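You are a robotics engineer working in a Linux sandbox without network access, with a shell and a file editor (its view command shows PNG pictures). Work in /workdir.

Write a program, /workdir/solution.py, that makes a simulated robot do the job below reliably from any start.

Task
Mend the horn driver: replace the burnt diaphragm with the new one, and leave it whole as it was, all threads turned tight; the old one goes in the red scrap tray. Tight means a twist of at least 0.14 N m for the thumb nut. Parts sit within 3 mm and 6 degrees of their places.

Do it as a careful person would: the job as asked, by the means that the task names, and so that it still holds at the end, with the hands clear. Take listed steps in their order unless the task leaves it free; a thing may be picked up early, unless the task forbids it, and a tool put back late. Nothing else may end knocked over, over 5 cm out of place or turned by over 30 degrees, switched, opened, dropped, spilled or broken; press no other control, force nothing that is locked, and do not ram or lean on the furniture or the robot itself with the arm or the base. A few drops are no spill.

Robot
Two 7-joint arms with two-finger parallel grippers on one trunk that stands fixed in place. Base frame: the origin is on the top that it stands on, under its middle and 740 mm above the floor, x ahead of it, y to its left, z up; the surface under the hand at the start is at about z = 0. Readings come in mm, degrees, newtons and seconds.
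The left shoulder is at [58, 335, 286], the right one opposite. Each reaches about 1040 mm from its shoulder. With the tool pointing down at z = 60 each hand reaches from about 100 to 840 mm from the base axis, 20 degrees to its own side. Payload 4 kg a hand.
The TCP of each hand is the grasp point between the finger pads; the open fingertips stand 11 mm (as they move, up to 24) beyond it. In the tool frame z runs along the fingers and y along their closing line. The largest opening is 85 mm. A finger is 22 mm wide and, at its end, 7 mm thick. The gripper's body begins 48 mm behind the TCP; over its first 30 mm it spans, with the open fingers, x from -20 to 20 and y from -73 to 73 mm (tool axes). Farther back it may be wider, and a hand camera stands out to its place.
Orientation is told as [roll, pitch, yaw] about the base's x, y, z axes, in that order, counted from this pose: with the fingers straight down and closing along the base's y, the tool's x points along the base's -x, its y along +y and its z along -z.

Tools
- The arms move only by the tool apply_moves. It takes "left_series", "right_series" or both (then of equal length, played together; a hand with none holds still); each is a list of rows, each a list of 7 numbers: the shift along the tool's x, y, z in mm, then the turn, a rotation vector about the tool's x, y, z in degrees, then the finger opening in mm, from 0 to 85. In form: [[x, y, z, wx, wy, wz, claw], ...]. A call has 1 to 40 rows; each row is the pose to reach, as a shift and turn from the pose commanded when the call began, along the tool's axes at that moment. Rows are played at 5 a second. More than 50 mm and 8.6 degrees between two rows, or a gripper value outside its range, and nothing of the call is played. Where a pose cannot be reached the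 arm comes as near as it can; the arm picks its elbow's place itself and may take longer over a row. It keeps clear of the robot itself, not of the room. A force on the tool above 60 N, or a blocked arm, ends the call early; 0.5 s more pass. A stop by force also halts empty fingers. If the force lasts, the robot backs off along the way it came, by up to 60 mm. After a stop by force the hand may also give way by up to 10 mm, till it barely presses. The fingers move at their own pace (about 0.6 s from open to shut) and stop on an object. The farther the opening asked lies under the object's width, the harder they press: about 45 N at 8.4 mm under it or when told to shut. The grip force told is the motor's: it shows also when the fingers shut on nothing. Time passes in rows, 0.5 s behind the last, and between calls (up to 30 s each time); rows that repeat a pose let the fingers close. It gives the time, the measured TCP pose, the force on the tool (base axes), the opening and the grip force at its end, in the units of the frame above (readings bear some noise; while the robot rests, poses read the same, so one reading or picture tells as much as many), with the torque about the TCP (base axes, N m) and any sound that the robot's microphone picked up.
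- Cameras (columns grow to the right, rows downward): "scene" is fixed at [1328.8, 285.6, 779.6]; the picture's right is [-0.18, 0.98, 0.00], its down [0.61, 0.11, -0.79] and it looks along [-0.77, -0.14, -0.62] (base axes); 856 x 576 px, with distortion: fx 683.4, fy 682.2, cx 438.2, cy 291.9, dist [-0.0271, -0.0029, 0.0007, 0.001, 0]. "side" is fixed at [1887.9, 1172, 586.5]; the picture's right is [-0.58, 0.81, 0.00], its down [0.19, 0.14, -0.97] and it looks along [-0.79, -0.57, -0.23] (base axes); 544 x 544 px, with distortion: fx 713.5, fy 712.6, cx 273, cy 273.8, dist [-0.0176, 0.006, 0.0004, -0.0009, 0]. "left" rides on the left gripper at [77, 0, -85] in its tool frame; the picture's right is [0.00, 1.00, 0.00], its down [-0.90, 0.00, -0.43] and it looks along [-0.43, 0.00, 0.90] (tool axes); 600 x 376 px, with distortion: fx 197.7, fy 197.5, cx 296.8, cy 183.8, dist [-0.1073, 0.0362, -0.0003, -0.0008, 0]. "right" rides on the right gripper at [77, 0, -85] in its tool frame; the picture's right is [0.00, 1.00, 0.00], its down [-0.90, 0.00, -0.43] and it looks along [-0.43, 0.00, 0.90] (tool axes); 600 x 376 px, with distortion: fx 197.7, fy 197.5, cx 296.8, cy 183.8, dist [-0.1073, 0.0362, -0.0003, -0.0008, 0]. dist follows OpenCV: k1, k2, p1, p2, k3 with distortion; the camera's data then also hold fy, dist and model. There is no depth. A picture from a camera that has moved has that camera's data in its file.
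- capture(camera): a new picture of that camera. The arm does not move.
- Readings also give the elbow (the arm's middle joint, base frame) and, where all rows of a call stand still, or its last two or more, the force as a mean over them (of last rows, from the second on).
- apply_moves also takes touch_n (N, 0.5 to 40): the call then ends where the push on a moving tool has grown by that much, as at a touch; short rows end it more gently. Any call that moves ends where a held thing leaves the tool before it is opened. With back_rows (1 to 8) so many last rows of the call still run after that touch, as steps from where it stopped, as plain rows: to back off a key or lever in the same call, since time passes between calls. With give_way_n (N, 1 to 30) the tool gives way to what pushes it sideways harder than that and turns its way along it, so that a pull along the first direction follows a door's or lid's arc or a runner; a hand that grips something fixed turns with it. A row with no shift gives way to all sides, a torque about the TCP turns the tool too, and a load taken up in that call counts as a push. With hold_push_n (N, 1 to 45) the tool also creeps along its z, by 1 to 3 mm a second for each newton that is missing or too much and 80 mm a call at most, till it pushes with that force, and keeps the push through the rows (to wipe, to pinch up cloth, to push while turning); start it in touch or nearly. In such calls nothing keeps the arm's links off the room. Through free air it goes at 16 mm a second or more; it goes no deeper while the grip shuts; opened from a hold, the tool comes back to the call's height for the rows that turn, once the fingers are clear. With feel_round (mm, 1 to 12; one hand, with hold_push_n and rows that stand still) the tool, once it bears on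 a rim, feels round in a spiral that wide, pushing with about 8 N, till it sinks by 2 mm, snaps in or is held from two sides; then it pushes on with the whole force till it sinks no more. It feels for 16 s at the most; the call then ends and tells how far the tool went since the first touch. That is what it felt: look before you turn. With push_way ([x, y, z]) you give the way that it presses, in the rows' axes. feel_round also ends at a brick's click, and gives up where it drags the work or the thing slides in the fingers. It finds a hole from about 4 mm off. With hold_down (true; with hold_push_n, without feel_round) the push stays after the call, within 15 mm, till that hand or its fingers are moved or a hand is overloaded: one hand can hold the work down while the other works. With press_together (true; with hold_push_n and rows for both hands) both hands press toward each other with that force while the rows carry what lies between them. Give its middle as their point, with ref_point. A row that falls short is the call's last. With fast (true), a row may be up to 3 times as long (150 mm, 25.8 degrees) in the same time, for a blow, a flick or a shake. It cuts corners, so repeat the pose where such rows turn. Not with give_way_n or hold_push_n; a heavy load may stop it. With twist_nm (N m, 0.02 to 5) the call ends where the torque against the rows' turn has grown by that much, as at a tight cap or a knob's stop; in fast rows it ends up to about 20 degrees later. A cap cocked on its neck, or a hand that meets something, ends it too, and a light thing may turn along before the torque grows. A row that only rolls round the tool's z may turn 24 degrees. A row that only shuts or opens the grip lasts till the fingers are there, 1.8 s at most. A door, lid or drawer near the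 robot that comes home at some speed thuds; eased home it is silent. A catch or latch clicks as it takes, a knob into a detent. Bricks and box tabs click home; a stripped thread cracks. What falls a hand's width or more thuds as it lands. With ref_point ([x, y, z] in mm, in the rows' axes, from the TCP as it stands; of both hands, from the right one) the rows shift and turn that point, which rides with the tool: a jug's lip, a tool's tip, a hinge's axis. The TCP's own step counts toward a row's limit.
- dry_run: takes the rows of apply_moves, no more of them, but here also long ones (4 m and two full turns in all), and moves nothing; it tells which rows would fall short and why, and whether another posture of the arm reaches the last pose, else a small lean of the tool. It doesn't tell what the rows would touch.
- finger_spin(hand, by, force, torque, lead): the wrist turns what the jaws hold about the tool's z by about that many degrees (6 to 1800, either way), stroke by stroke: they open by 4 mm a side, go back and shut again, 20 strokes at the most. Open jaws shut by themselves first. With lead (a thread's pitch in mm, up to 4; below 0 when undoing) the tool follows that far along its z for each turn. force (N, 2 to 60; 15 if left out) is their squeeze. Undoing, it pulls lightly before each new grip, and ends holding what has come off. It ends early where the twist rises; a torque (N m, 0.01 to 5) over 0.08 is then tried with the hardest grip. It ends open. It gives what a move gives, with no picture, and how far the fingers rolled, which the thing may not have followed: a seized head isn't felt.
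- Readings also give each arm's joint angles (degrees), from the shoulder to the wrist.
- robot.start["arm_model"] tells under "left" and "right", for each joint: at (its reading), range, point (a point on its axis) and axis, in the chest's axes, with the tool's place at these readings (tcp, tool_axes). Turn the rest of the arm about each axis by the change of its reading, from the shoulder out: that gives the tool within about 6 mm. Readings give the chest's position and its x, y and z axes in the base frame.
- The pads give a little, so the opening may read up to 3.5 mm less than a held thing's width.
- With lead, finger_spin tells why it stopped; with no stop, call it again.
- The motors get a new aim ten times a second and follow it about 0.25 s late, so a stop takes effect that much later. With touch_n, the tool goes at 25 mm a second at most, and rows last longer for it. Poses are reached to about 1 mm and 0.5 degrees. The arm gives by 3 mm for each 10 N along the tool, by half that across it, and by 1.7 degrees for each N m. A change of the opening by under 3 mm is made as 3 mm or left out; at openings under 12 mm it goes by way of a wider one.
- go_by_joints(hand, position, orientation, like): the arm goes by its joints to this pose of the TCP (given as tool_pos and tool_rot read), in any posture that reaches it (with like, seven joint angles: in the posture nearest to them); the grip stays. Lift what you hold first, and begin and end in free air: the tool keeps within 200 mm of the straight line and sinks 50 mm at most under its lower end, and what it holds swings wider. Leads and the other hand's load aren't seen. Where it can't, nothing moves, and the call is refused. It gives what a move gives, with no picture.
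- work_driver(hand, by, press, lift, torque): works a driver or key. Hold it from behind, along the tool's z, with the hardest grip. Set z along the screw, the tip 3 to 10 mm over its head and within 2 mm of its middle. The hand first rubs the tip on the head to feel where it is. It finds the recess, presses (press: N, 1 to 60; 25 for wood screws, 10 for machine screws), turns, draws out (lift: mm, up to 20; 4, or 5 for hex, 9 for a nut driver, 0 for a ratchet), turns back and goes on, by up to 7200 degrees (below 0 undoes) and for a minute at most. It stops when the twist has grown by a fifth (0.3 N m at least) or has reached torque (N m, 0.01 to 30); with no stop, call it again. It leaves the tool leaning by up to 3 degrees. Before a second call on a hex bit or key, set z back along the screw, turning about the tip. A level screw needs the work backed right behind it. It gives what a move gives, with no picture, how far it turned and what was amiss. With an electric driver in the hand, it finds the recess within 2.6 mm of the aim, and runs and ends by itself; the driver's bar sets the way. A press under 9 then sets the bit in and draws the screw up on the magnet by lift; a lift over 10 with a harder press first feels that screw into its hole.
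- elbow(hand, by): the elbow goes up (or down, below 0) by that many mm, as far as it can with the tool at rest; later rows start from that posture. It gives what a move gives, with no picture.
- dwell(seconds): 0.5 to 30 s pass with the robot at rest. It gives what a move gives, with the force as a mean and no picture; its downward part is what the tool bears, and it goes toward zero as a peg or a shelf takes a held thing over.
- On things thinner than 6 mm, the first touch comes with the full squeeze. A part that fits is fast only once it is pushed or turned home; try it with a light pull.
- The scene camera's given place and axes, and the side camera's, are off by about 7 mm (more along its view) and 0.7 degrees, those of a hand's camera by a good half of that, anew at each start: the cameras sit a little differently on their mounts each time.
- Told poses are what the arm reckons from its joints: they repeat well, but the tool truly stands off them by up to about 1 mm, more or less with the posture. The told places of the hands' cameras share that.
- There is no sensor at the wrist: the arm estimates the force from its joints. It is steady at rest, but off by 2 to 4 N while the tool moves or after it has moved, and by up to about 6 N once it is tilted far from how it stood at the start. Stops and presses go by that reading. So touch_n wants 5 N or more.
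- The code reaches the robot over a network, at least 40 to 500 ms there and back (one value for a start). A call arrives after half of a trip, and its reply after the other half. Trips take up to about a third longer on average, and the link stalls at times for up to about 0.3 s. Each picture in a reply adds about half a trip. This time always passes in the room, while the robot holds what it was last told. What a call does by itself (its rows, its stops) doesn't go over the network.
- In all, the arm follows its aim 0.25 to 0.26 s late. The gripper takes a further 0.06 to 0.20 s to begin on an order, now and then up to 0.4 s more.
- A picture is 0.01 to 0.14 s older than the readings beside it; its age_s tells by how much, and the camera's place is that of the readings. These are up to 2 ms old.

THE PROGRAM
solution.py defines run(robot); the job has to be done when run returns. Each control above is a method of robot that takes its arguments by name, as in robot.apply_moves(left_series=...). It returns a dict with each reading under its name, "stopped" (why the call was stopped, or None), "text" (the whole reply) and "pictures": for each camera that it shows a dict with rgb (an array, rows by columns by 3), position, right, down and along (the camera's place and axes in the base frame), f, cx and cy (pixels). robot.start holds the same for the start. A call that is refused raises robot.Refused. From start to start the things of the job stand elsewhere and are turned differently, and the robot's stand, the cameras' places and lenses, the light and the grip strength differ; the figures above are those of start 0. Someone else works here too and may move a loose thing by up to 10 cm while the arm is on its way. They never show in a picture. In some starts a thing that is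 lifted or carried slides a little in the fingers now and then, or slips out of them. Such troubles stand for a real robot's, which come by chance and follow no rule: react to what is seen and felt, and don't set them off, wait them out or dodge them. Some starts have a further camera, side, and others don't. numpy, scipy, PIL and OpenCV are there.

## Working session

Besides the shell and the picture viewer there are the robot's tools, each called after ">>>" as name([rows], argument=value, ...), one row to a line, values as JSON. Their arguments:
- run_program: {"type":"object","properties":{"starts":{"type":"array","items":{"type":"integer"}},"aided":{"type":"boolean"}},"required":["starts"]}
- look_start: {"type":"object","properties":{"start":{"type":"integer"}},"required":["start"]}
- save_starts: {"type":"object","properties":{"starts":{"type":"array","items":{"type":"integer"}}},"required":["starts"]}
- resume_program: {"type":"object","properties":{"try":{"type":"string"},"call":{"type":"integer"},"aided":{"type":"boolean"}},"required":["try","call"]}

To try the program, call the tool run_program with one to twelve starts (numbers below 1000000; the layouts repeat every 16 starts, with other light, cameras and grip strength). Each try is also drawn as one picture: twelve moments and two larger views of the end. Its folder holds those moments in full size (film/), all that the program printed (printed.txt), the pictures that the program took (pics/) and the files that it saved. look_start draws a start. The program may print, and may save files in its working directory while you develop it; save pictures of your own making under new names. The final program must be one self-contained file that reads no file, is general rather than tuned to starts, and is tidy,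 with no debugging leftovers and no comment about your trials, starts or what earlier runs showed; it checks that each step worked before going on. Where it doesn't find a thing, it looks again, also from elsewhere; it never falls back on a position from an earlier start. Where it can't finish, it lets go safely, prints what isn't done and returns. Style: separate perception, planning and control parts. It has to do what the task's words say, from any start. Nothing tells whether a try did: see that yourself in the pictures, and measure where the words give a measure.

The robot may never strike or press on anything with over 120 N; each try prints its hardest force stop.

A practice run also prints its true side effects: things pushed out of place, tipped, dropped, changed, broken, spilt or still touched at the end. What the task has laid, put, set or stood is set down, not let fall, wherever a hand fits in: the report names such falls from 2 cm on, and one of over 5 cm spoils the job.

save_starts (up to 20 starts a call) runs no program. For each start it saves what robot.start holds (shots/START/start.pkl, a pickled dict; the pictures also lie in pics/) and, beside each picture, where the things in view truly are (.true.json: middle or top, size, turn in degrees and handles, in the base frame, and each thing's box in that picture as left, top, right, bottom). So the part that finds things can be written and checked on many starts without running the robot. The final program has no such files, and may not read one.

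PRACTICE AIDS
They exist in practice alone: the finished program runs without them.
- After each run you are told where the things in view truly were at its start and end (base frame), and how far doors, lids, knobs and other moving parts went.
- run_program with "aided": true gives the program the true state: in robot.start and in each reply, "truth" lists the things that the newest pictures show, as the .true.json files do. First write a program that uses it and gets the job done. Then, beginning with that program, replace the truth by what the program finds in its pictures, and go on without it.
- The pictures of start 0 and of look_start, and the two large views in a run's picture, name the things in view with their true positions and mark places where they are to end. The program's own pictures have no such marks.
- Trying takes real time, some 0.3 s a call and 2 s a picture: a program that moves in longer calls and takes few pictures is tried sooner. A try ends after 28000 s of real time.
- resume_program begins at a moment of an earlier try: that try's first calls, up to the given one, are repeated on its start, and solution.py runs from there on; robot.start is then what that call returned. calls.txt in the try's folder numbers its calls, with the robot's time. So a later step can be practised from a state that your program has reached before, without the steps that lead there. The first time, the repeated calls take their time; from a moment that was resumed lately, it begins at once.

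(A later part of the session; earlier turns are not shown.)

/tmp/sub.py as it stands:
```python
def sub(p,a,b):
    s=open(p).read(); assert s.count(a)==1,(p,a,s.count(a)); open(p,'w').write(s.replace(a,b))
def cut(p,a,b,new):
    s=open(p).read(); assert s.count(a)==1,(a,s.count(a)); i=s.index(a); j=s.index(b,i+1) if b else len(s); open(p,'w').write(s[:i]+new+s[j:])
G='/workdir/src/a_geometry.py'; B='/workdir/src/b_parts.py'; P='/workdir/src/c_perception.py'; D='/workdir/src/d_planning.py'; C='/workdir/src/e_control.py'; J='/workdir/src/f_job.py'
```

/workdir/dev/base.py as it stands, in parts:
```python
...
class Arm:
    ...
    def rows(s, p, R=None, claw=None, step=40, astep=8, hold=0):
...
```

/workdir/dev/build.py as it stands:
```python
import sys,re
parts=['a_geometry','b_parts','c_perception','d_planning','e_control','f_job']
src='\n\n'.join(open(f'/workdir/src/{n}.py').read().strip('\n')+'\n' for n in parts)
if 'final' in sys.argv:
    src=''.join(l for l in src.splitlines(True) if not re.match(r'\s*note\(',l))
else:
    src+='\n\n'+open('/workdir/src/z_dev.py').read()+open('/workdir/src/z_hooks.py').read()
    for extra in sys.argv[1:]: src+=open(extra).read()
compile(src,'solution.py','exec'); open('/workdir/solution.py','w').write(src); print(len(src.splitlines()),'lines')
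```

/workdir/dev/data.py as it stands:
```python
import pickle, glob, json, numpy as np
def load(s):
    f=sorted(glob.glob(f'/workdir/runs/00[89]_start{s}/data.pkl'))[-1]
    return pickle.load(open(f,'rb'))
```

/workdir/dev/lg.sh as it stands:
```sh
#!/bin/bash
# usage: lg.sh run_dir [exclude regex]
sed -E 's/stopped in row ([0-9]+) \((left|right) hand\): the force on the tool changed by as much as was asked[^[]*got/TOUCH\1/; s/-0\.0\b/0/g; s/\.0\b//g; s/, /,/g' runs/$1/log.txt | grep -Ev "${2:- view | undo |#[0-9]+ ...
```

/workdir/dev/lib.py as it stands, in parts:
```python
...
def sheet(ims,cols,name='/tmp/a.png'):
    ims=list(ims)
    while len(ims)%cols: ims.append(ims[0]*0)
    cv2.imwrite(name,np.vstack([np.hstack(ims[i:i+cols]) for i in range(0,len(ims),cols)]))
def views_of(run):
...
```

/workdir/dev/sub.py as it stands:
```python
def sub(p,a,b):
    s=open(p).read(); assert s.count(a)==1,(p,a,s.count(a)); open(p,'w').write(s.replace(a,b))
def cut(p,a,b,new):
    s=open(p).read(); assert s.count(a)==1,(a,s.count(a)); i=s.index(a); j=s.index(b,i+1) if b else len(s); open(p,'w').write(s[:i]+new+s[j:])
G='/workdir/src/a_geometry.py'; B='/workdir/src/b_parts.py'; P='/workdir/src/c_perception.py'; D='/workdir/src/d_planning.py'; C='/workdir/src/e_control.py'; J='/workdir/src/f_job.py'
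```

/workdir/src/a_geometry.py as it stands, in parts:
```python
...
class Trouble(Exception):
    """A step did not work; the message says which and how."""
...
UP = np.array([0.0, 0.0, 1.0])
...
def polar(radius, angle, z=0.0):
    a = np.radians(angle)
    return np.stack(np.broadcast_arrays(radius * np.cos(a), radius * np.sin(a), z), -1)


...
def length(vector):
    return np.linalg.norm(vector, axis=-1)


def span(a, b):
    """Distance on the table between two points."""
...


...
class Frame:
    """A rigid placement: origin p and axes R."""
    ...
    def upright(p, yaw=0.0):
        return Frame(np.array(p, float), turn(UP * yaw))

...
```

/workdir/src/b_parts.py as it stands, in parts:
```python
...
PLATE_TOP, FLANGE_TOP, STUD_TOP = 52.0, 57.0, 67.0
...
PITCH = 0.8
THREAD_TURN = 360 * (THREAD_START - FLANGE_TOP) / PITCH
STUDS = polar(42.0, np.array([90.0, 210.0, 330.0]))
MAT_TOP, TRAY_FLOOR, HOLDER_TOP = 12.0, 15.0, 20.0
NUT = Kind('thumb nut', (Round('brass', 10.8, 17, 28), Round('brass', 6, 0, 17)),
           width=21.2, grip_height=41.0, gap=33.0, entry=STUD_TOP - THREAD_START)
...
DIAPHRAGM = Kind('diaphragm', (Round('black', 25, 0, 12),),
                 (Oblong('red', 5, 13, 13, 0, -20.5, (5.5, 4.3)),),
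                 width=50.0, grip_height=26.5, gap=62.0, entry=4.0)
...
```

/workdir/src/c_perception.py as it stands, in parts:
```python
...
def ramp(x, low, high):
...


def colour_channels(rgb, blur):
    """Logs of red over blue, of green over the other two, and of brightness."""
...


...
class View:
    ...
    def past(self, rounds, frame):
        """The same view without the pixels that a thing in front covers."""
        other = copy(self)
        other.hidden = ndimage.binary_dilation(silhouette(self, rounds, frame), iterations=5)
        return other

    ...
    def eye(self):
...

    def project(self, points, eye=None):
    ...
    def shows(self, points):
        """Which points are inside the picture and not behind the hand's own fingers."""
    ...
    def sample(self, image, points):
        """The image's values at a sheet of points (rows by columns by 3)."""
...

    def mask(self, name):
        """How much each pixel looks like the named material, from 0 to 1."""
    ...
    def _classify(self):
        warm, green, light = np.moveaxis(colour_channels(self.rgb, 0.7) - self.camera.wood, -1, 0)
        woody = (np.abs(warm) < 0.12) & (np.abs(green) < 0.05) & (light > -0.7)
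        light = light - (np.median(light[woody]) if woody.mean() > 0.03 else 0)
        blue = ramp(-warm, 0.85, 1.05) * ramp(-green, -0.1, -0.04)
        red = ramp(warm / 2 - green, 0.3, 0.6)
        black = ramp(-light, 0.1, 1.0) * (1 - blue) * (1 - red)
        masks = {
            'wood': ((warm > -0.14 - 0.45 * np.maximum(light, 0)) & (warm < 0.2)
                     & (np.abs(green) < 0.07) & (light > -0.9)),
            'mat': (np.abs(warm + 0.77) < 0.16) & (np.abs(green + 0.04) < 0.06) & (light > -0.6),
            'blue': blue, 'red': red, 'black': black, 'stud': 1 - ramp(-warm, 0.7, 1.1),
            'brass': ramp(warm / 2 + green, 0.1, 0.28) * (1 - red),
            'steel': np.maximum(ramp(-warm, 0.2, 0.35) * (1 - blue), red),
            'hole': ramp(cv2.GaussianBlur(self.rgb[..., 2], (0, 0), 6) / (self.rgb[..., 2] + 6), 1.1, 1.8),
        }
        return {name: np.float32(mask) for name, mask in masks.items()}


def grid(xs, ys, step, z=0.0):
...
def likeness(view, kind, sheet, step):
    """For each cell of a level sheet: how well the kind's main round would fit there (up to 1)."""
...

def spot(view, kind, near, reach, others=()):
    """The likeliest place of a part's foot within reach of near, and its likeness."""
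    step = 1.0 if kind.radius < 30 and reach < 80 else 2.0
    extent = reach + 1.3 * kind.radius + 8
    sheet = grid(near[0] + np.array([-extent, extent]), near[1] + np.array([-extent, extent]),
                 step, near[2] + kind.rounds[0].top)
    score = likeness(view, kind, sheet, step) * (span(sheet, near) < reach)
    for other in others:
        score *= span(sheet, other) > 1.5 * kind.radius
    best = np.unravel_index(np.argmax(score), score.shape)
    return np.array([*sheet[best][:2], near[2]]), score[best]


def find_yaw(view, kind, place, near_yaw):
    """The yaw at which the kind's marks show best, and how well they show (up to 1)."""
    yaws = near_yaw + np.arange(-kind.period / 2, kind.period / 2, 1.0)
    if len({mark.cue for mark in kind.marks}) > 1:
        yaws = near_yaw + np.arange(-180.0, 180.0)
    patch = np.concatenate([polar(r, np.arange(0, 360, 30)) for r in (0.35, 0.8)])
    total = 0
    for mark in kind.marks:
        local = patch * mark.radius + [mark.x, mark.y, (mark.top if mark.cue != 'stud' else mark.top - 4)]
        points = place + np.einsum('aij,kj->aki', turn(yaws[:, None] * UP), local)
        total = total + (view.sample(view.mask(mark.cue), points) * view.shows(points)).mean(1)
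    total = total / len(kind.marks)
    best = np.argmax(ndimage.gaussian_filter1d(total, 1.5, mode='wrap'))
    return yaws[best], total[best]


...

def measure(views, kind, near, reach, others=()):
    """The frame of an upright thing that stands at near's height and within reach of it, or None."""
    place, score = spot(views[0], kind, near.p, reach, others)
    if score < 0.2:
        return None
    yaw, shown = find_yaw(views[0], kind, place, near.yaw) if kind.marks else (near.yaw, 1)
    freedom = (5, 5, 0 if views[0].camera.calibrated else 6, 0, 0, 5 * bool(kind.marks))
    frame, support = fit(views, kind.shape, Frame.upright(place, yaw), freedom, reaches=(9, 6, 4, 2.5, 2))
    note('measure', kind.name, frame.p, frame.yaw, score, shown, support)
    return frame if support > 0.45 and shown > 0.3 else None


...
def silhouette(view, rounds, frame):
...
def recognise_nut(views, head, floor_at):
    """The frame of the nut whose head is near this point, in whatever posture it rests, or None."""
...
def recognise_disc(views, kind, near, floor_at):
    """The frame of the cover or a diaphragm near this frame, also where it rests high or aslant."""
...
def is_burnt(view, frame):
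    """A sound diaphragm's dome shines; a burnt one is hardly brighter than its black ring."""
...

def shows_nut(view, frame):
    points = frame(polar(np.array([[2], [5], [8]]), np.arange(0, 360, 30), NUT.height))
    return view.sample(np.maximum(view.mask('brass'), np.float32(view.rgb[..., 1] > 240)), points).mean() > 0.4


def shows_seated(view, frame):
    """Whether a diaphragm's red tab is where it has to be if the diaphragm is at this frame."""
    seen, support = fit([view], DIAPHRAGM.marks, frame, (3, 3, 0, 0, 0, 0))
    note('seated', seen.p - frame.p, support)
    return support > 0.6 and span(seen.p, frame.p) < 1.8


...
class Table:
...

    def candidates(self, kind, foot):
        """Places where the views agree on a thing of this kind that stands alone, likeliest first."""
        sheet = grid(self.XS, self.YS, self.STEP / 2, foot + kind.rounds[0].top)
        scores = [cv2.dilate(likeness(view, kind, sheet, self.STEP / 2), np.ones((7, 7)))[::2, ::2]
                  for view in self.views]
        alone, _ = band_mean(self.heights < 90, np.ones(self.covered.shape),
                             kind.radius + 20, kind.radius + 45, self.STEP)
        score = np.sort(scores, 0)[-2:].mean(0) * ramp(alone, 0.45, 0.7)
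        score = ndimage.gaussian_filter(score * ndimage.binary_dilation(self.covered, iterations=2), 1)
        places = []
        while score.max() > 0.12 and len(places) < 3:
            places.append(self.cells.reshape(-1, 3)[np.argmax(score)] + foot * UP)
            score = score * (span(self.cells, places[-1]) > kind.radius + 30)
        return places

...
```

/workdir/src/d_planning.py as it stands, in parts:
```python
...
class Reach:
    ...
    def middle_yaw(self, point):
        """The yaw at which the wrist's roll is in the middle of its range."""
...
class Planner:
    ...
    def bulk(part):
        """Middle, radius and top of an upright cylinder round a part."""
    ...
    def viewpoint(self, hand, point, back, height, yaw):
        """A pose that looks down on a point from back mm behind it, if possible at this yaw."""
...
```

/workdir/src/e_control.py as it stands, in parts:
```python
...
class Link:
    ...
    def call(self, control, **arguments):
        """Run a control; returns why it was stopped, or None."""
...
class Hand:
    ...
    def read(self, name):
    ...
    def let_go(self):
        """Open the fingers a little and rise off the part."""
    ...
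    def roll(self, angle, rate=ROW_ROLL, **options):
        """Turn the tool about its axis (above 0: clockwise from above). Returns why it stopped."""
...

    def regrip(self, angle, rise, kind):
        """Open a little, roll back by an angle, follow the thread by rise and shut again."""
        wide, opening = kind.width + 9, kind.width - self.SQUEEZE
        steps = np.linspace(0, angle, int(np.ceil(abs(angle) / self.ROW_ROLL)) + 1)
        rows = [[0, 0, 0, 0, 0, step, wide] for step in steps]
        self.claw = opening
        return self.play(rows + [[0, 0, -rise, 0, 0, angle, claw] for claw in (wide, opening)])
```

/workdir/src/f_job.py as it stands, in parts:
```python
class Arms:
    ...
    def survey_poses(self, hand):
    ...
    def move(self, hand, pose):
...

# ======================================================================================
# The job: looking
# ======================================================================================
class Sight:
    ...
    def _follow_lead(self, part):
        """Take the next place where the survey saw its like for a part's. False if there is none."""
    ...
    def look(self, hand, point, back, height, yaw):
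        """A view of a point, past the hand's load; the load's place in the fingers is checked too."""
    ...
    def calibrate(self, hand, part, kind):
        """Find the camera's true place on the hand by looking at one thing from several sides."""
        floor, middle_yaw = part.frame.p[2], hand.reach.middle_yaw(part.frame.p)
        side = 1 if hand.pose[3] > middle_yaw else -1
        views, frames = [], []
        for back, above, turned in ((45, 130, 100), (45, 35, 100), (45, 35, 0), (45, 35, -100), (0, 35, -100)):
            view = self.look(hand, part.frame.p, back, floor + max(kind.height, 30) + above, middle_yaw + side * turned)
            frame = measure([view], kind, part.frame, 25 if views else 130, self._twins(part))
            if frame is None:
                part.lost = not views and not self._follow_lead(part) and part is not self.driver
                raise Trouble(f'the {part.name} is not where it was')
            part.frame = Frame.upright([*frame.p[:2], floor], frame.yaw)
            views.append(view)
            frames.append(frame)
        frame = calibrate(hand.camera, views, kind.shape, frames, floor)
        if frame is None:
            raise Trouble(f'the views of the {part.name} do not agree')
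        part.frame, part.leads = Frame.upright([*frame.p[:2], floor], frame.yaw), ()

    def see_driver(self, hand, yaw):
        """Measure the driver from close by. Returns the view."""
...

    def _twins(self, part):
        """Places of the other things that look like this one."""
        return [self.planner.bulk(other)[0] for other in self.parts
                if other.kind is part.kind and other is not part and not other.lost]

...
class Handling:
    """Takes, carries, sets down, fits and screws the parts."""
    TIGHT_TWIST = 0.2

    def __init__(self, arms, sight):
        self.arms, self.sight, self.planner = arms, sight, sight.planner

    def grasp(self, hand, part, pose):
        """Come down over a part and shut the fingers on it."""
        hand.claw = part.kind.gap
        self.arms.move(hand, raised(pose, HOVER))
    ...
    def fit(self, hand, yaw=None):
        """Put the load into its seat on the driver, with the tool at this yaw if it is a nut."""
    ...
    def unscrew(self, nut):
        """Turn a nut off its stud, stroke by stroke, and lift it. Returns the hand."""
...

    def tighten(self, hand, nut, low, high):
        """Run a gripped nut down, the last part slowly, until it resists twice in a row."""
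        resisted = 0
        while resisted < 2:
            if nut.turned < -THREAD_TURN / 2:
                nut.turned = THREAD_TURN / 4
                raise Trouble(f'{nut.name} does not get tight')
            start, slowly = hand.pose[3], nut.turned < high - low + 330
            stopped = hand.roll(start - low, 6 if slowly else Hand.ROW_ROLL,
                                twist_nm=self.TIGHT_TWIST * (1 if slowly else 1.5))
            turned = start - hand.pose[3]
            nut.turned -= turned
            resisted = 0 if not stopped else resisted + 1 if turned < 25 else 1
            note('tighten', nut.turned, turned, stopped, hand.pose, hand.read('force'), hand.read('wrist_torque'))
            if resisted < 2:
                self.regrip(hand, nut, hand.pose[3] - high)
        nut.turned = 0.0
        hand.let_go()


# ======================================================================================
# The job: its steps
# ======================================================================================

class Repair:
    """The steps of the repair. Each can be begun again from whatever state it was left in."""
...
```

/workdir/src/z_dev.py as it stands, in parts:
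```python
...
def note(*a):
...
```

```bash
cd /workdir && cat > /tmp/t.py <<'E'
exec(open('/workdir/dev/lib.py').read())
vs=views_of('011_start12'); print(vs[20].camera.wood)
ims=[]
for v in (vs[18],vs[20],vs[21]):
    ims.append(np.uint8(v.rgb)[...,::-1]); ims.append(np.uint8(255*np.dstack([v.mask('blue'),v.mask('brass'),v.mask('red')])))
sheet(ims,2)
v=vs[20]; F=Frame.upright([220.93,518.67,0],-46.8)
for s in STUDS:
    p=v.project(F(s+85*UP)).astype(int); print(p,v.rgb[p[1],p[0]], (colour_channels(v.rgb,0.7)-v.camera.wood)[p[1],p[0]])
E
python3 /tmp/t.py
```

```text
[0.56899834 0.01376667 4.865473  ]
[230 125] [ 52.  72. 109.] [-1.2108464  -0.06255188 -0.4698882 ]
[300 191] [248. 240. 232.] [-0.5085368  -0.01295366  0.63725424]
[332  99] [104.  69.  29.] [ 0.55739474  0.17383061 -0.65938187]
```

View /tmp/a.png

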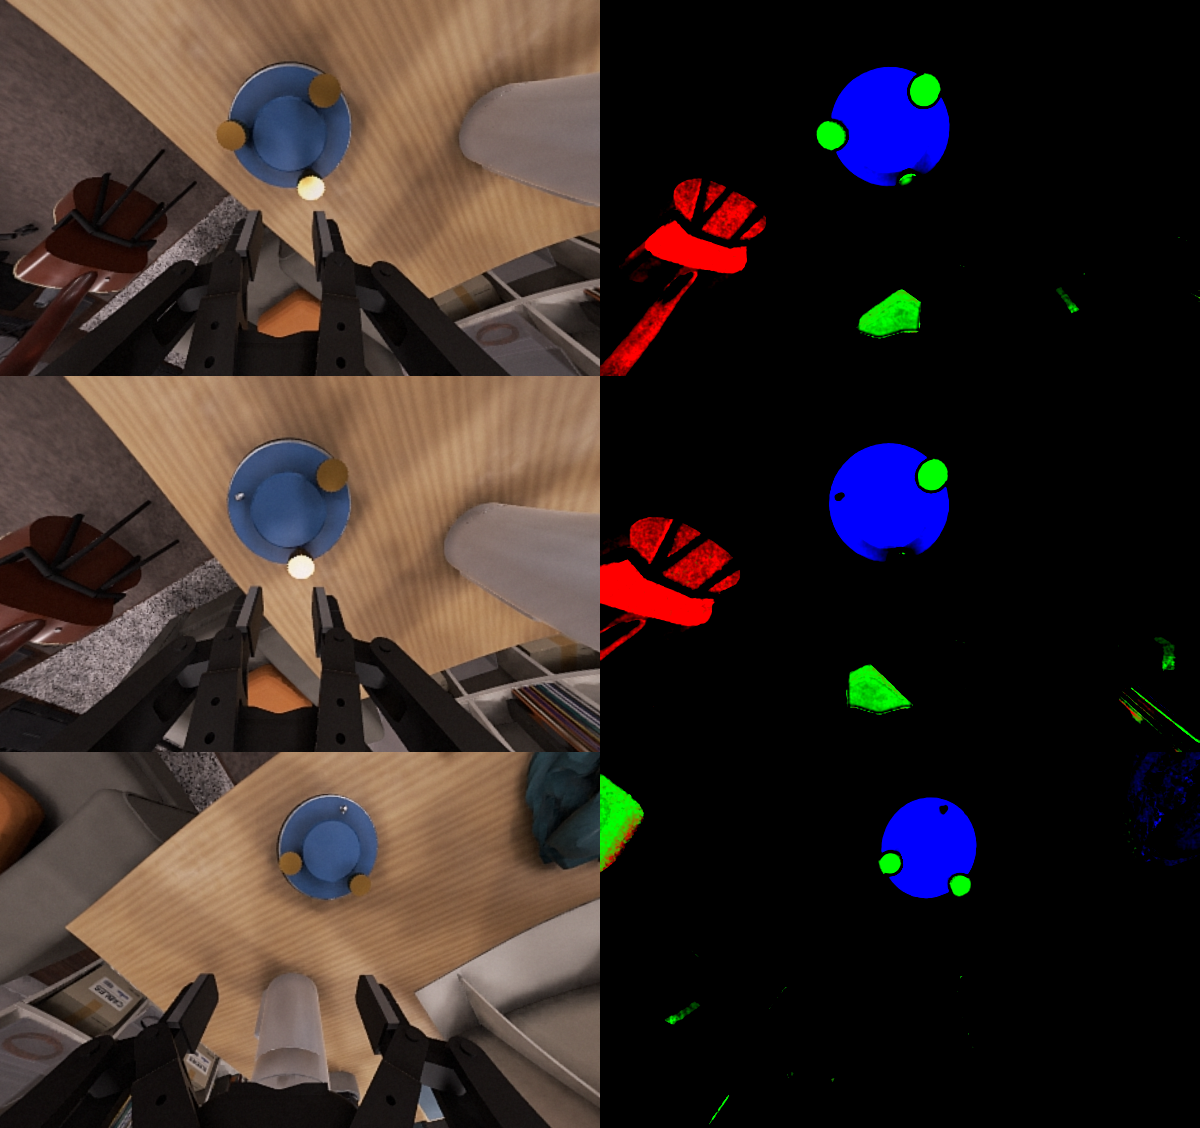

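```bash
cd /workdir && cat > /tmp/t.py <<'E'
exec(open('/workdir/dev/lib.py').read())
import glob
for run in sorted(glob.glob('runs/01*/views.pkl')):
    run=run.split('/')[1]; vs=views_of(run); rows=[]; wmax=[]
    for i,v in enumerate(vs):
        if v.camera.wood is None or not np.isfinite(v.camera.wood).all(): continue
        ch=colour_channels(v.rgb,0.7)-v.camera.wood
        woody=(np.abs(ch[...,0])<0.12)&(np.abs(ch[...,1])<0.05)&(ch[...,2]>-0.7); l0=np.median(ch[...,2][woody]) if woody.mean()>0.03 else 0
        sheet_=grid((150,500),(0,500),4); ok=v.shows(sheet_)&(v.sample(v.mask('wood'),sheet_)>0.99)
        if ok.sum()>500: wmax.append((np.percentile(v.sample(v.rgb[...,1],sheet_)[ok],99.5),np.percentile(v.sample(ch[...,2],sheet_)[ok],99.5)-l0,np.median(v.sample(v.rgb[...,1],sheet_)[ok])))
        if not v.camera.calibrated: continue
        for t in v.d['truth'] or []:
            if t['name']=='thumb nut':
                p=np.array(t['centre'],float)+14*UP
                if not v.shows(p[None])[0] or length(v.eye.p-p)>300: continue
                x,y=v.project(p).round().astype(int)
                if v.mask('brass')[y,x]<0.8: rows.append((i,v.rgb[y,x].astype(int).tolist(),np.round(ch[y,x]-[0,0,l0],2).tolist()))
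    print(run,'wood max g, light, med',np.max(wmax,0).round(2) if wmax else None,'max g',max(v.rgb[...,1].max() for v in vs)); 
    for r in rows[:10]: print('    ',r)
E
python3 /tmp/t.py 2>&1 | cut -c1-120
```

```text
010_start0 wood max g, light, med None max g 255.0
010_start10 wood max g, light, med [195.83   0.34 150.23] max g 255.0
     (17, [254, 254, 167], [-0.17, 0.17, 0.5])
     (22, [254, 253, 253], [-0.57, -0.04, 0.62])
     (23, [255, 255, 226], [-0.46, 0.02, 0.57])
     (24, [32, 46, 68], [-1.25, -0.04, -0.93])
     (32, [255, 255, 248], [-0.54, -0.02, 0.69])
     (33, [255, 255, 224], [-0.45, 0.03, 0.62])
     (34, [255, 255, 167], [-0.16, 0.17, 0.49])
     (38, [255, 247, 153], [-0.08, 0.18, 0.48])
010_start13 wood max g, light, med [172.23   0.42 126.62] max g 255.0
     (25, [246, 213, 123], [0.04, 0.18, 0.46])
     (27, [10, 24, 44], [-1.77, 0.03, -1.43])
     (27, [232, 227, 169], [-0.33, 0.11, 0.56])
     (44, [236, 233, 187], [-0.41, 0.08, 0.66])
     (45, [255, 248, 183], [-0.32, 0.12, 0.62])
     (50, [228, 211, 136], [-0.14, 0.15, 0.48])
     (53, [238, 230, 171], [-0.32, 0.11, 0.63])
     (53, [225, 214, 147], [-0.23, 0.14, 0.54])
     (54, [255, 255, 195], [-0.37, 0.11, 0.65])
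     (54, [246, 217, 124], [0.02, 0.19, 0.45])
010_start14 wood max g, light, med [154.3    0.24 124.04] max g 255.0
011_start0 wood max g, light, med [253.55   0.54 176.19] max g 255.0
     (19, [255, 253, 229], [-0.32, 0.0, 0.44])
     (21, [255, 254, 208], [-0.23, 0.05, 0.48])
     (22, [255, 253, 241], [-0.37, -0.02, 0.43])
     (24, [51, 77, 126], [-1.25, -0.07, -0.54])
     (26, [251, 253, 230], [-0.33, 0.0, 0.47])
     (32, [254, 254, 254], [-0.23, -0.06, 0.48])
     (45, [67, 109, 168], [-1.26, -0.04, -0.37])
     (45, [255, 255, 255], [-0.42, -0.04, 0.44])
011_start12 wood max g, light, med [167.98   0.29 123.54] max g 252.0
     (18, [236, 227, 197], [-0.4, 0.04, 0.61])
     (20, [246, 239, 231], [-0.51, -0.01, 0.66])
011_start14 wood max g, light, med [153.71   0.34 125.98] max g 255.0
     (21, [245, 230, 153], [-0.14, 0.16, 0.67])
     (25, [247, 228, 147], [-0.09, 0.17, 0.64])
     (35, [250, 238, 162], [-0.19, 0.14, 0.71])
     (43, [91, 84, 84], [-0.51, -0.06, -0.27])
     (47, [48, 66, 98], [-1.28, -0.05, -0.44])
     (51, [250, 247, 209], [-0.42, 0.07, 0.69])
011_start4 wood max g, light, med [190.09   0.52 141.64] max g 255.0
```

```bash
cd /workdir && dev/lg.sh 011_start14 ' view | undo |#[0-9]+ apply_moves TOUCH| elbow | bare | measure | move | state ' 200 | sed -n '/screw on thumb nut 1/,$p' | sed -E 's/stopped in row ([0-9]+) [^[]*/STOP\1 /' | awk '!/tighten/ || /STOP/ || ++n%6==0' | grep -v '#' | cut -c1-150
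```

```text
  731.9 STEP screw on thumb nut 1
  731.9 turner thumb nut 1 [('right',-42,8,-inf),('left',-273,-83,32)]
  736 spot thumb nut 1 [455.6,146.12,0] 0.96
  738.2 nut [455.83,145.95,0] 0 [454.29,144.66,17.61] [0.86,0.74] 0.68 0.91
  743 sink [-0.07,-0.25,0]
  750.8 held thumb nut [-0.37,0,41.6] [-0.11,-0.2,-0.19] [0,0.01,0] 0.96
  755.2 sink [-0.25,0,0]
  757.9 touch TOUCH9 -0.31 [-0.1,-1.2,0.6]
  757.9 fit thumb nut 1 [0.43,-0.07,-0.31] [-0.1,-1.2,0.6]
  763.6 started [465.2,311.2,103,-272.5,-0.4,0.02] [0.5,-3.2,3.9] [0.39,0.37,-0.06]
  814.4 tighten 1007.3 191.1 None [464.7,312.3,100.7,-273.2,-0.11,-0.09] [-1.4,-2.3,-0.7] [0.45,0.25,0.08]
  859.9 tighten 153.3 90.8 STOP16 [464.6,311.4,98.5,-173.5,-0.13,0.29] [-1.1,-0.1,0] [0.28,0.03,
  864.6 tighten 151.4 1.9 STOP2 [465.5,311.7,98.9,-84.1,-0.14,0.39] [0.7,-1.7,-0.1] [0.38,0.04,-
  871.4 STEP screw on thumb nut 2
  871.4 turner thumb nut 2 [('right',-212,-22,30),('left',-282,-92,32)]
  873.6 spot thumb nut 2 [351.12,325.72,0] 0.94
  875.9 nut [350.93,325.07,0] 0 [350.94,324.65,21.51] [0.92,0.67] 0.64 0.93
  880.9 sink [0.13,0.37,0]
  887.5 held thumb nut [0.31,0.04,41.4] [-0.52,-0.18,-0.18] [0,-0.01,0] 0.97
  892 sink [-0.22,-0.05,0]
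  894.5 touch TOUCH8 -0.32 [1,-2,-0.5]
  894.5 fit thumb nut 2 [0.32,0.05,-0.32] [1,-2,-0.5]
  900.2 started [422.6,252.9,102.7,-281.9,0,0] [-1.5,0.6,7.1] [0.22,0.25,-0.08]
  918.6 tighten 1769.6 190.3 None [422.3,252.9,102.8,-282.3,0.06,-0.22] [-0.4,-1.8,-0.5] [0.21,-0.01,-0.07]
  964.9 tighten 626.8 190.4 None [422.2,253.2,99.9,-282.2,-0.06,-0.29] [-1.7,-1.4,-0.7] [0.15,0.03,-0.18]
  994 tighten 153.9 92.2 STOP17 [422.5,252.9,99.5,-184,-0.09,0.11] [2,-0.7,0.4] [0.41,0.23,-0.03
  999.3 tighten 140.1 13.8 STOP3 [422.7,253.1,98.1,-105.6,0.1,-0.03] [1.7,-1.3,-0.2] [0.44,0.29,
 1006.1 STEP screw on thumb nut 3
 1006.1 turner thumb nut 3 [('right',-47,3,-inf),('left',-161,-71,25)]
 1008.3 spot thumb nut 3 [334.83,250.42,0] 0.95
 1010.6 nut [334.72,250.39,0] 0 [334.31,249.68,20.22] [0.9,0.7] 0.67 0.92
 1015.6 sink [0.32,0.29,0]
 1022.8 held thumb nut [0.43,0,40.9] [0,-0.21,-0.16] [0,0.02,0] 1
 1027.1 sink [0.18,-0.15,0]
 1029.9 touch TOUCH10 -0.34 [1.6,-1.2,0.4]
 1029.9 fit thumb nut 3 [0.08,-0.17,-0.34] [1.6,-1.2,0.4]
 1033 started [494.1,245.5,102.4,-161.1,-0.12,-0.25] [-2,-0.5,5.3] [0.21,0.2,0]
 1057.5 tighten 1889.7 90 None [494.3,246,102.9,-161.1,0.03,-0.09] [0.5,-1.2,-0.4] [0.29,0.17,-0.07]
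 1089.9 tighten 1347.3 90.1 None [494.5,246.3,101.2,-161,0.13,-0.38] [3.3,0.6,-0.8] [0.31,0.13,-0.04]
 1123.4 tighten 805.49 89.9 None [494.7,246,98.4,-161,0.07,-0.19] [0.2,-2.1,-1.3] [0.4,-0.01,0.02]
 1135 tighten 661.99 53.2 STOP3 [494.3,245.9,101.7,-124.1,0.19,-0.25] [1.5,0.9,-0.2] [-0.03,0.13
 1166 tighten 210.89 90.2 None [495,245.5,99.1,-160.9,0.2,-0.57] [3.1,-3.5,-0.5] [0.52,0.15,-0.05]
 1173.2 tighten 174.59 36.3 STOP7 [494.7,245.6,98.4,-107.2,0.01,-0.32] [0.8,0.8,-0.7] [0.1,0.01,
 1178 tighten 155.99 18.6 STOP4 [494.5,245.6,98.5,-89.5,-0.1,-0.3] [0.7,-1,-1.2] [0.32,0.09,-0.1
 1184.2 STEP check the driver
 1186 STEP check the tray
```

```bash
cd /workdir && dev/lg.sh 011_start0 ' view | undo |#[0-9]+ apply_moves TOUCH| elbow | bare | measure | move | state | sink | spot | nut \[' 200 | sed -n '/screw on thumb nut 1/,$p' | grep -v '#' | sed -E 's/stopped in row ([0-9]+) [^[]*/STOP\1 /' | awk '!/tighten/ || /STOP/ || $3<250'  | cut -c1-150; grep -h "#.*twist\|#.*torque" runs/011_start0/log.txt | head -2 | cut -c1-420; cat runs/011_start0/printed.txt | head; tail -3 runs/011_start0/calls.txt | cut -c1-200
```

```text
  664.4 STEP screw on thumb nut 1
  664.4 turner thumb nut 1 [('right',-31,19,-inf),('left',-254,-64,31)]
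  688.2 touch TOUCH8 -0.49 [0.6,-0.5,3]
  688.2 fit thumb nut 1 [0.59,-0.32,-0.49] [0.6,-0.5,3]
  694 started [345.1,412,102.3,-254,-0.12,0.07] [2.9,-5,4.8] [0.08,0.25,0.25]
  780.4 tighten 333.5 98.4 STOP17 [343.5,413.4,99,-161.5,0.06,0.44] [-0.4,-1.2,0.9] [0.27,0.03,0
  790 tighten 197.9 135.6 STOP24 [344.2,413.5,98.4,-199.2,0.23,0.34] [1.3,-2.3,2.2] [0.36,0.03,0
  796.9 tighten 154.3 43.6 STOP8 [343.8,413.5,98.4,-107,0.09,0.29] [-1,-1.2,1.8] [0.22,-0.08,-0.
  801.2 tighten 143.5 10.8 STOP3 [343.7,413.8,98.4,-73.9,0.36,0.21] [0.6,0.1,2.4] [0.12,-0.06,-0
  807.5 STEP screw on thumb nut 2
  807.5 turner thumb nut 2 [('right',-32,18,-inf),('left',-268,-78,31)]
  830.1 touch TOUCH8 -0.63 [1.1,0.5,-1.6]
  830.1 fit thumb nut 2 [-0.14,-0.05,-0.63] [1.1,0.5,-1.6]
  835.8 started [336.4,341.4,101.9,-268.1,0.1,0] [-1.7,1.2,8.5] [-0.07,0.2,-0.08]
  928.4 tighten 248.2 190.2 None [335.7,341.9,99.1,-267.8,-0.01,0.2] [-3,2.5,1.3] [-0.06,0.02,0.05]
  939.9 tighten 120 128.2 STOP23 [336.2,341.3,98.6,-206.1,-0.09,-0.18] [1.8,-0.2,0.2] [-0.07,0.3
  945 tighten 110.5 9.5 STOP3 [335.9,341.8,98.1,-86.4,-0.11,0.09] [-0.1,0.2,0.6] [0.17,0.05,-0.1
  951.2 STEP screw on thumb nut 3
  951.2 turner thumb nut 3 [('right',-36,14,-inf),('left',-263,-73,31)]
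  974.2 touch TOUCH8 -0.23 [2.2,0,2.7]
  974.2 fit thumb nut 3 [0.69,-0.09,-0.23] [2.2,0,2.7]
  980 started [402.4,371,102.2,-263,-0.01,0.1] [0,-2.5,6] [0.05,0.13,0.01]
 1064 tighten 243.1 190.3 None [402.1,371.4,98.6,-263.2,0.3,0.04] [0.4,-1.9,0.2] [0.2,0.03,-0.06]
 1071.5 tighten 204.5 38.6 STOP8 [402.7,371.8,98.3,-111.4,0.17,0.15] [1.1,-0.2,0.6] [0.03,0.13,0
 1077.1 tighten 160.7 43.8 STOP9 [402.5,371.2,98.1,-117,0.09,0.18] [0.5,-1.1,2] [0.05,-0.12,-0.1
 1082.5 tighten 144.5 16.2 STOP4 [402.5,371,98.2,-89.2,0.3,0.1] [0.5,0.2,1.1] [0,0.16,-0.19]
 1089.7 STEP check the driver
 1091.6 STEP check the tray
  780.4    #298 apply_moves stopped in row 17 (left hand): the torque grew by the amount asked; the commanded pose is now the measured one stopped in row 17 (left hand): the torque grew by the amount asked; the commanded pose is now the measured one
  790.0    #300 apply_moves stopped in row 24 (left hand): the torque grew by the amount asked; the commanded pose is now the measured one stopped in row 24 (left hand): the torque grew by the amount asked; the commanded pose is now the measured one
The horn driver is mended.
t 1105.0
399 1100.1 s apply_moves
400 1100.3 s capture
401 1105.0 s apply_moves
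```

```bash
cd /workdir && for r in 004 005 006 007; do echo == $r; grep -n -i "spin\|twist\|torque" runs/${r}_start0/solution.py | cut -c1-200 | head -14; done; grep -v "^left\|^right\|^chest" runs/007_start0/printed.txt | cut -c1-330 | tail -50
```

```text
== 004
34:        print(tag, s.side, 't', out['t'], s.get('tool_pos'), s.get('tool_rot'), 'F', s.get('force'), 'T', s.get('wrist_torque'), 'open', s.get('opening'), s.get('grasp_force'), 'J', s.get('joint an
== 005
55:        print(tag, s.side, 't', out['t'], s.get('tool_pos'), s.get('tool_rot'), 'F', s.get('force'), 'T', s.get('wrist_torque'), 'open', s.get('opening'), s.get('grasp_force'), 'J', s.get('joint an
== 006
55:        print(tag, s.side, 't', out['t'], s.get('tool_pos'), s.get('tool_rot'), 'F', s.get('force'), 'T', s.get('wrist_torque'), 'open', s.get('opening'), s.get('grasp_force'), 'J', s.get('joint an
88:        print(tag, out['t'], np.round(s.p, 1), 'err', np.round(s.p - s.cp, 1), s.get('tool_rot'), 'F', s.get('force'), 'Tz', s.get('wrist_torque')[2], s.get('opening'), s.get('grasp_force'), (out['
201:        o = L.call('finger_spin', hand='left', by=by, force=20, lead=0.8, torque=tq); L.brief(f'spin {tq}', o)
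== 007
55:        print(tag, s.side, 't', out['t'], s.get('tool_pos'), s.get('tool_rot'), 'F', s.get('force'), 'T', s.get('wrist_torque'), 'open', s.get('opening'), s.get('grasp_force'), 'J', s.get('joint an
88:        print(tag, out['t'], np.round(s.p, 1), 'err', np.round(s.p - s.cp, 1), s.get('tool_rot'), 'F', s.get('force'), 'Tz', s.get('wrist_torque')[2], s.get('opening'), s.get('grasp_force'), (out['
198:        o = L.call('finger_spin', hand='left', by=by, force=20, lead=0.8, torque=tq); L.brief(f'spin {tq}', o); extra(o)
  fine [-0.8  0.5] -> [ 0.7 -0.2]
  fine [ 0.7 -0.2] -> [-0.3 -0.5]
go 546.9 [361.1 374.8  80.5] err [-0.1  0.6  0. ] [0.2, 0.4, -127.0] F [2.4, 0.8, 3.8] Tz -0.04 60.8 44.7 stopped in row 11 (left hand): the force on the tool changed by as much as was asked; the commanded pose now lies on the row's line, as far along as t
go 548.4 [361.1 374.8  80.5] err [-0.1  0.6  0. ] [0.2, 0.4, -127.0] F [2.7, 0.6, 3.4] Tz -0.03 72.0 0.0 
tool med 0.195 [ -3.66   3.65  -1.22  -0.18   0.03   0.24 361.32 374.97]
[('horn driv', [361.0, 375.0, 34.0], 143.0, 0, [0.0, 67.0]), ('driver ba', [361.0, 375.0, 62.0], 144.0, 0, [52.0, 71.0])]
tool med 0.105 [ -3.66   3.65  -1.22  -0.18   0.03   0.24 351.07 219.99]
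go 558.6 [351.3 220.7  41.1] err [0.2 0.7 0.1] [0.0, 0.1, 179.9] F [0.9, 0.8, 1.3] Tz 0.01 34.6 0.1 
go 560.0 [351.3 220.7  41.1] err [0.2 0.7 0.1] [-0.1, 0.1, 179.9] F [0.9, 0.7, 1.3] Tz 0.0 21.2 38.5 
go 565.0 [336.3 340.8 130.3] err [0.1 0.2 0.3] [0.5, 0.2, -90.0] F [1.5, -0.8, 0.3] Tz 0.06 21.2 38.3 
tool med 0.147 [ -3.66   3.65  -1.22  -0.18   0.03   0.24 336.28 340.16]
S [336.23 340.55] T [336.25 341.19]
nut off 1.6 [336.25 342.79]
  fine [-0.4  0.2] -> [0.7 0.4]
  fine [0.7 0.4] -> [-0.3  0.2]
go 571.9 [336.  341.9 103. ] err [-0.  -0.3  0. ] [0.2, 0.0, -90.0] F [-1.2, -2.4, 2.6] Tz 0.06 21.2 39.1 stopped in row 10 (left hand): the force on the tool changed by as much as was asked; the commanded pose now lies on the row's line, as far along as t
nut off -0.9 [336.25 340.29]
  fine [-0.   0.5] -> [0.1 0.5]
  fine [0.1 0.5] -> [ 0.2 -0.6]
go 578.9 [336.3 339.8 108.3] err [0.1 0.5 0. ] [0.3, 0.1, -90.0] F [1.3, -2.3, 3.4] Tz -0.05 21.2 38.3 stopped in row 5 (left hand): the force on the tool changed by as much as was asked; the commanded pose now lies on the row's line, as far along as th
feel 583.9 [334.9 342.3 103.1] err [-1.3  3.  -5.2] [0.3, -0.4, -90.0] F [1.4, -1.6, 2.7] Tz -0.08 21.2 38.3 stopped in row 3 (left hand): it sank and bears again, or is held from two sides; the commanded pose is now the measured one
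    ['the left tool went since the first touch: [-1.2, 2.5, -5.1]', 'stopped in row 3 (left hand): it sank and bears again, or is held from two sides; the commanded pose is now the measured one']
nut off 0 [336.25 341.19]
  fine [-0.2  0.1] -> [-0.2  0.1]
  fine [-0.2  0.1] -> [-0.2  0.1]
go 591.1 [336.5 340.6 108.4] err [-0.2 -0.4  0. ] [0.2, 0.1, -90.0] F [0.8, -2.2, 3.6] Tz 0.1 21.2 38.5 stopped in row 6 (left hand): the force on the tool changed by as much as was asked; the commanded pose now lies on the row's line, as far along as th
feel 595.2 [334.9 342.  103.2] err [-1.8  1.  -5.2] [0.0, 0.2, -90.0] F [1.9, -0.9, 4.1] Tz 0.06 21.2 38.5 stopped in row 3 (left hand): it sank and bears again, or is held from two sides; the commanded pose is now the measured one
    ['the left tool went since the first touch: [-1.7, 1.5, -5.0]', 'stopped in row 3 (left hand): it sank and bears again, or is held from two sides; the commanded pose is now the measured one']
[([360.0, 374.0, 34.0], 142.0, 0, [0.0, 67.0]), ([335.0, 341.0, 76.0], -45.0, 0, [62.0, 90.0])]
stroke 602.1 [334.9 342.1 103.1] err [0.  0.1 0.3] [0.1, 0.1, -90.2] F [1.9, -1.4, 1.9] Tz -0.17 31.3 0.0 
[([360.0, 374.0, 34.0], 142.0, 0, [0.0, 67.0]), ([335.0, 341.0, 75.0], 137.0, 0, [61.0, 89.0])]
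stroke 614.5 [335.  341.7 101.4] err [ 0.1 -0.3 -0.6] [0.1, 0.1, -90.1] F [0.8, -1.4, 1.6] Tz 0.04 31.3 0.2 
[([360.0, 375.0, 34.0], 142.0, 0, [0.0, 67.0]), ([334.0, 342.0, 75.0], 141.0, 0, [61.0, 89.0])]
stroke 663.9 [334.5 341.7  98.8] err [-0.4 -0.3  0. ] [-0.1, 0.1, -90.1] F [0.8, 0.2, 1.4] Tz -0.05 31.3 0.0 
[([360.0, 375.0, 34.0], 141.0, 0, [0.0, 67.0]), ([333.0, 342.0, 71.0], 138.0, 0, [57.0, 85.0])]
spin 0.15 681.6 [333.7 341.5  98. ] err [-1.2 -0.5 -0.8] [-0.2, -0.1, 125.1] F [-0.4, -1.3, 0.8] Tz -0.09 32.0 0.0 the twist at the wrist rose to the torque asked for
    ['fingers rolled: 197.0', 'strokes: 3', 'stopped: the twist at the wrist rose to the torque asked for']
[([360.0, 375.0, 34.0], 141.0, 0, [0.0, 67.0]), ([333.0, 342.0, 71.0], -69.0, 0, [57.0, 85.0])]
spin 0.2 693.0 [333.9 341.2  98. ] err [-1.  -0.8 -0.8] [-0.1, -0.1, 121.6] F [1.1, -1.8, 0.9] Tz -0.04 32.0 0.0 the twist at the wrist rose to the torque asked for
    ['fingers rolled: 2.0', 'strokes: 2', 'stopped: the twist at the wrist rose to the torque asked for']
[([360.0, 375.0, 34.0], 141.0, 0, [0.0, 67.0]), ([333.0, 342.0, 71.0], -73.0, 0, [57.0, 85.0])]
spin 0.3 704.5 [333.8 340.6  98. ] err [-1.1 -1.4 -0.8] [-0.1, -0.1, 112.2] F [1.0, -0.8, 2.0] Tz 0.02 32.0 0.1 the twist at the wrist rose to the torque asked for
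    ['fingers rolled: 2.0', 'strokes: 2', 'stopped: the twist at the wrist rose to the torque asked for']
[([360.0, 375.0, 34.0], 141.0, 0, [0.0, 67.0]), ([333.0, 342.0, 71.0], -82.0, 0, [57.0, 85.0])]
spin 0.45 714.3 [332.5 341.7  98.1] err [-2.4 -0.3 -0.7] [-0.1, -0.2, 22.4] F [0.3, -2.1, 0.8] Tz -0.13 32.0 0.1 
    ['fingers rolled: 90.0', 'strokes: 2']
[([360.0, 375.0, 34.0], 141.0, 0, [0.0, 67.0]), ([333.0, 342.0, 71.0], -88.0, 0, [57.0, 85.0])]
spin 0.7 722.4 [332.7 342.1  98.4] err [-2.2  0.1 -0.4] [0.3, -0.1, -37.4] F [0.4, -1.6, 0.3] Tz 0.08 32.0 0.1 
    ['fingers rolled: 60.0', 'strokes: 1']
[([360.0, 375.0, 34.0], 141.0, 0, [0.0, 67.0]), ([333.0, 342.0, 71.0], -88.0, 0, [57.0, 85.0])]
```

```bash
cd /workdir && python3 - <<'E'
exec(open('/workdir/dev/sub.py').read())
sub(P,"""    if len({mark.cue for mark in kind.marks}) > 1:
        yaws = near_yaw + np.arange(-180.0, 180.0)
""","")
sub(P,"other.hidden = ndimage.binary_dilation(silhouette(self, rounds, frame), iterations=5)",
      "other.hidden = self.hidden | ndimage.binary_dilation(silhouette(self, rounds, frame), iterations=4)")
sub(P,"""        black = ramp(-light, 0.1, 1.0) * (1 - blue) * (1 - red)
""","""        black = ramp(-light, 0.1, 1.0) * (1 - blue) * (1 - red)
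        standing_out = cv2.morphologyEx(light, cv2.MORPH_TOPHAT, np.ones((55, 55)))
        glare = ramp(light, 0.25, 0.4) * ramp(standing_out, 0.2, 0.35) * ramp(warm, -0.85, -0.7)
""")
sub(P,"'brass': ramp(warm / 2 + green, 0.1, 0.28) * (1 - red),","'brass': np.maximum(ramp(warm / 2 + green, 0.1, 0.28) * (1 - red), glare),")
sub(P,"def spot(view, kind, near, reach, others=()):","def spot(view, kind, near, reach):")
sub(P,"""    for other in others:
        score *= span(sheet, other) > 1.5 * kind.radius
""","")
sub(P,"def measure(views, kind, near, reach, others=()):","def measure(view, kind, near, reach):")
sub(P,"""    place, score = spot(views[0], kind, near.p, reach, others)
    if score < 0.2:
        return None
    yaw, shown = find_yaw(views[0], kind, place, near.yaw) if kind.marks else (near.yaw, 1)
    freedom = (5, 5, 0 if views[0].camera.calibrated else 6, 0, 0, 5 * bool(kind.marks))
    frame, support = fit(views, kind.shape,""","""    place, score = spot(view, kind, near.p, reach)
    if score < 0.2:
        return None
    yaw, shown = find_yaw(view, kind, place, near.yaw)
    freedom = (5, 5, 0 if view.camera.calibrated else 6, 0, 0, 5)
    frame, support = fit([view], kind.shape,""")
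cut(P,"def shows_nut","def shows_seated",'''def shows_nut(view, frame):
    """Whether a nut hides the cover round the foot of this stud."""
    points = frame(polar(np.array([[4.5], [5.5]]), np.arange(0, 360, 20)))
    note('shows nut', view.sample(view.mask('blue'), points).mean())
    return view.sample(view.mask('blue'), points).mean() < 0.25


''')
cut(P,"    def candidates(self, kind, foot):","        alone, _",'''    def likeness(self, view, kind, foot):
        """For each cell: how well a thing of this kind, standing at this height, shows close to it."""
        sheet = grid(self.XS, self.YS, self.STEP / 2, foot + kind.rounds[0].top)
        return cv2.dilate(likeness(view, kind, sheet, self.STEP / 2), np.ones((7, 7)))[::2, ::2]

    def candidates(self, kind, foot):
        """Places where the views agree on a thing of this kind that stands alone, likeliest first."""
        scores = [self.likeness(view, kind, foot) for view in self.views]
''')
s=open(J).read().replace('measure([view],','measure(view,'); open(J,'w').write(s)
sub(J,"frame = measure(view, kind, part.frame, 25 if views else 130, self._twins(part))","frame = measure(self._past_twins(view, part), kind, part.frame, 25 if views else 130)")
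cut(J,"    def _twins(self, part):","# ======================================================================================\n# The job: handling",'''    def _past_twins(self, view, part):
        """The view without the other things that look like this one."""
        for other in self.parts:
            if other.kind is part.kind and other is not part and not other.lost:
                view = view.past(other.kind.rounds, other.frame)
        return view

    def _spot(self, view, part, reach):
        """Move a part's frame to where it shows within reach. Returns how far, or None if it doesn't."""
        centre, _, top = self.planner.bulk(part)
        near = np.array([*centre[:2], top - part.kind.height])
        place, score = spot(self._past_twins(view, part), part.kind, near, reach)
        note('spot', part.name, place, score)
        if score < 0.25:
            return None
        part.frame = Frame(part.frame.p + place - near, part.frame.R)
        return span(place, near)

    def _calibrate_for(self, hand, part):
        """Calibrate a hand's camera on this part, or on a surer one if it is small or has fallen."""
        if part.kind is NUT or part.found_anew:
            part = min((self.driver, self.new), key=lambda sure: span(sure.frame.p, hand.reach.shoulder))
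        if part is self.driver or part.seated:
            self.see_driver(hand, hand.reach.middle_yaw(part.frame.p))
        else:
            self.calibrate(hand, part, part.kind)

    def _recognise(self, views, part):
        """The frame of a loose part as it shows in two close views; None if it is not that part."""
        centre, _, top = self.planner.bulk(part)
        if part.kind is NUT:
            return recognise_nut(views, np.array([*centre[:2], top - 6]), self.floor_at)
        frame = recognise_disc(views, part.kind, part.frame, self.floor_at)
        if frame is not None and part.kind is DIAPHRAGM and is_burnt(views[0], frame) != (part is self.old):
            return None
        return frame

    def locate(self, hand, part, yaw):
        """Measure a part just before it is taken. Returns False if it has to be looked at anew."""
        if part.seated:
            self.see_driver(hand, yaw)
            return True
        if not hand.camera.calibrated:
            self._calibrate_for(hand, part)
        for turned in (0, 60, -60):
            centre, _, top = self.planner.bulk(part)
            view = self.look(hand, centre, 50, top + 75, yaw + turned)
            moved = self._spot(view, part, 15)
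            if moved is None or moved > 12:
                moved = self._spot(view, part, 130)
            if moved is None:
                continue
            if moved > 30:
                return False
            closer = self.look(hand, self.planner.bulk(part)[0], 0, top + 48, yaw + turned)
            frame = self._recognise([view, closer], part)
            if frame is not None:
                part.frame, part.found_anew, part.leads = frame, False, ()
                return True
        self.false_leads += [part.frame.p] * part.found_anew
        part.lost = not self._follow_lead(part)
        raise Trouble(f'the {part.name} is not where it was')

    def _lookouts(self, place):
        """Hands and poses to search from: first round a place, then over the whole table."""
        hands = sorted(self.arms.hands, key=lambda hand: abs(span(place, hand.reach.shoulder) - 450))
        for height, turned in ((200, 0), (230, 100), (230, -100)):
            with suppress(Trouble):
                yield hands[0], self.planner.viewpoint(hands[0], place, 60, height,
                                                       hands[0].reach.middle_yaw(place) + turned)
        for hand in hands:
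            for pose in self.arms.survey_poses(hand):
                yield hand, pose

    def search(self, part):
        """Look for a lost part until two views agree on it: on the table, the mat or the driver."""
        cells, feet, scores = self.table.cells, (0.0, TRAY_FLOOR, PLATE_TOP), []
        likely = self.table.extent * (1 - 0.0005 * span(cells, part.frame.p))
        for place in self.false_leads:
            likely = likely * (span(cells, place) > 1.5 * part.kind.radius)
        likely = np.array([likely, likely * self.table.mat, likely * (span(cells, self.driver.frame.p) < 60)])
        for hand, pose in self._lookouts(part.frame.p * [1, 1, 0]):
            hand.claw = 85.0
            self.arms.move(hand, pose)
            view = self._past_twins(hand.view(), part)
            scores.append([self.table.likeness(view, part.kind, foot) for foot in feet])
            agreed = ndimage.gaussian_filter(np.sort(scores, 0)[-2:][0] * likely, (0, 0.7, 0.7))
            note('search', part.name, agreed.max((1, 2)), [cells.reshape(-1, 3)[a.argmax()][:2] for a in agreed])
            if len(scores) > 1 and agreed.max() > 0.3:
                level, *cell = np.unravel_index(np.argmax(agreed), agreed.shape)
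                part.frame = Frame.upright(cells[tuple(cell)] + feet[level] * UP, part.frame.yaw)
                part.lost, part.found_anew = False, True
                return
        self.false_leads = []
        raise Trouble(f'the {part.name} is nowhere to be seen')


''')
sub(C,"    def regrip(self, angle, rise, kind):",'''    def spin(self, angle, torque):
        """Turn the gripped nut clockwise until it holds a torque; the fingers end open.
        Returns whether it held."""
        stopped = self.link.call('finger_spin', hand=self.side, by=float(angle), force=20,
                                 torque=float(torque), lead=PITCH)
        self.claw = self.opening
        return 'twist' in (stopped or '')

    def regrip(self, angle, rise, kind):''')
cut(J,"    def tighten(self, hand, nut, low, high):","# ======================================================================================\n# The job: its steps",'''    def tighten(self, hand, nut, low, high):
        """Run a gripped nut down, and turn it home until it holds the twist twice in a row."""
        held, resists = 0, False
        while held < 2:
            if nut.turned < -THREAD_TURN / 2:
                nut.turned = THREAD_TURN / 4
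                raise Trouble(f'{nut.name} does not get tight')
            start = hand.pose[3]
            if resists or nut.turned < start - low + 300:
                resists = hand.spin(start - low, np.interp(nut.turned, (-400, -100), self.TIGHT_TWIST))
                held = (held + 1 if start - hand.pose[3] < 20 else 1) * resists
            else:
                resists = bool(hand.roll(start - low, twist_nm=0.4))
            nut.turned -= start - hand.pose[3]
            note('tighten', nut.turned, start - hand.pose[3], resists, held, hand.pose[:4], hand.read('grasp_force'))
            if held < 2:
                self.regrip(hand, nut, hand.pose[3] - high)
        hand.let_go()
        if nut.turned > THREAD_TURN / 3:
            self.unscrew(nut)
            raise Trouble(f'{nut.name} bound before it was down')
        nut.turned = 0.0


''')
sub(J,"TIGHT_TWIST = 0.2","TIGHT_TWIST = (0.18, 0.24)  # N m; the lower one where the fingers slip at the higher")
E
python3 dev/build.py
cat > /tmp/t.py <<'E'
exec(open('/workdir/dev/lib.py').read())
ims=[]
for run,idx in (('011_start12',(18,20)),('011_start0',(19,22,32,45)),('010_start10',(22,34)),('011_start4',(19,)),('011_start14',(3,35,51))):
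    vs=views_of(run)
    for i in idx:
        v=vs[i]; im=np.uint8(v.rgb)[...,::-1].copy(); m=v.mask('brass')[...,None]; ims.append(np.uint8(im*(1-m)+m*[0,255,0]))
sheet(ims,3)
E
python3 /tmp/t.py
```

```text
2088 lines
```

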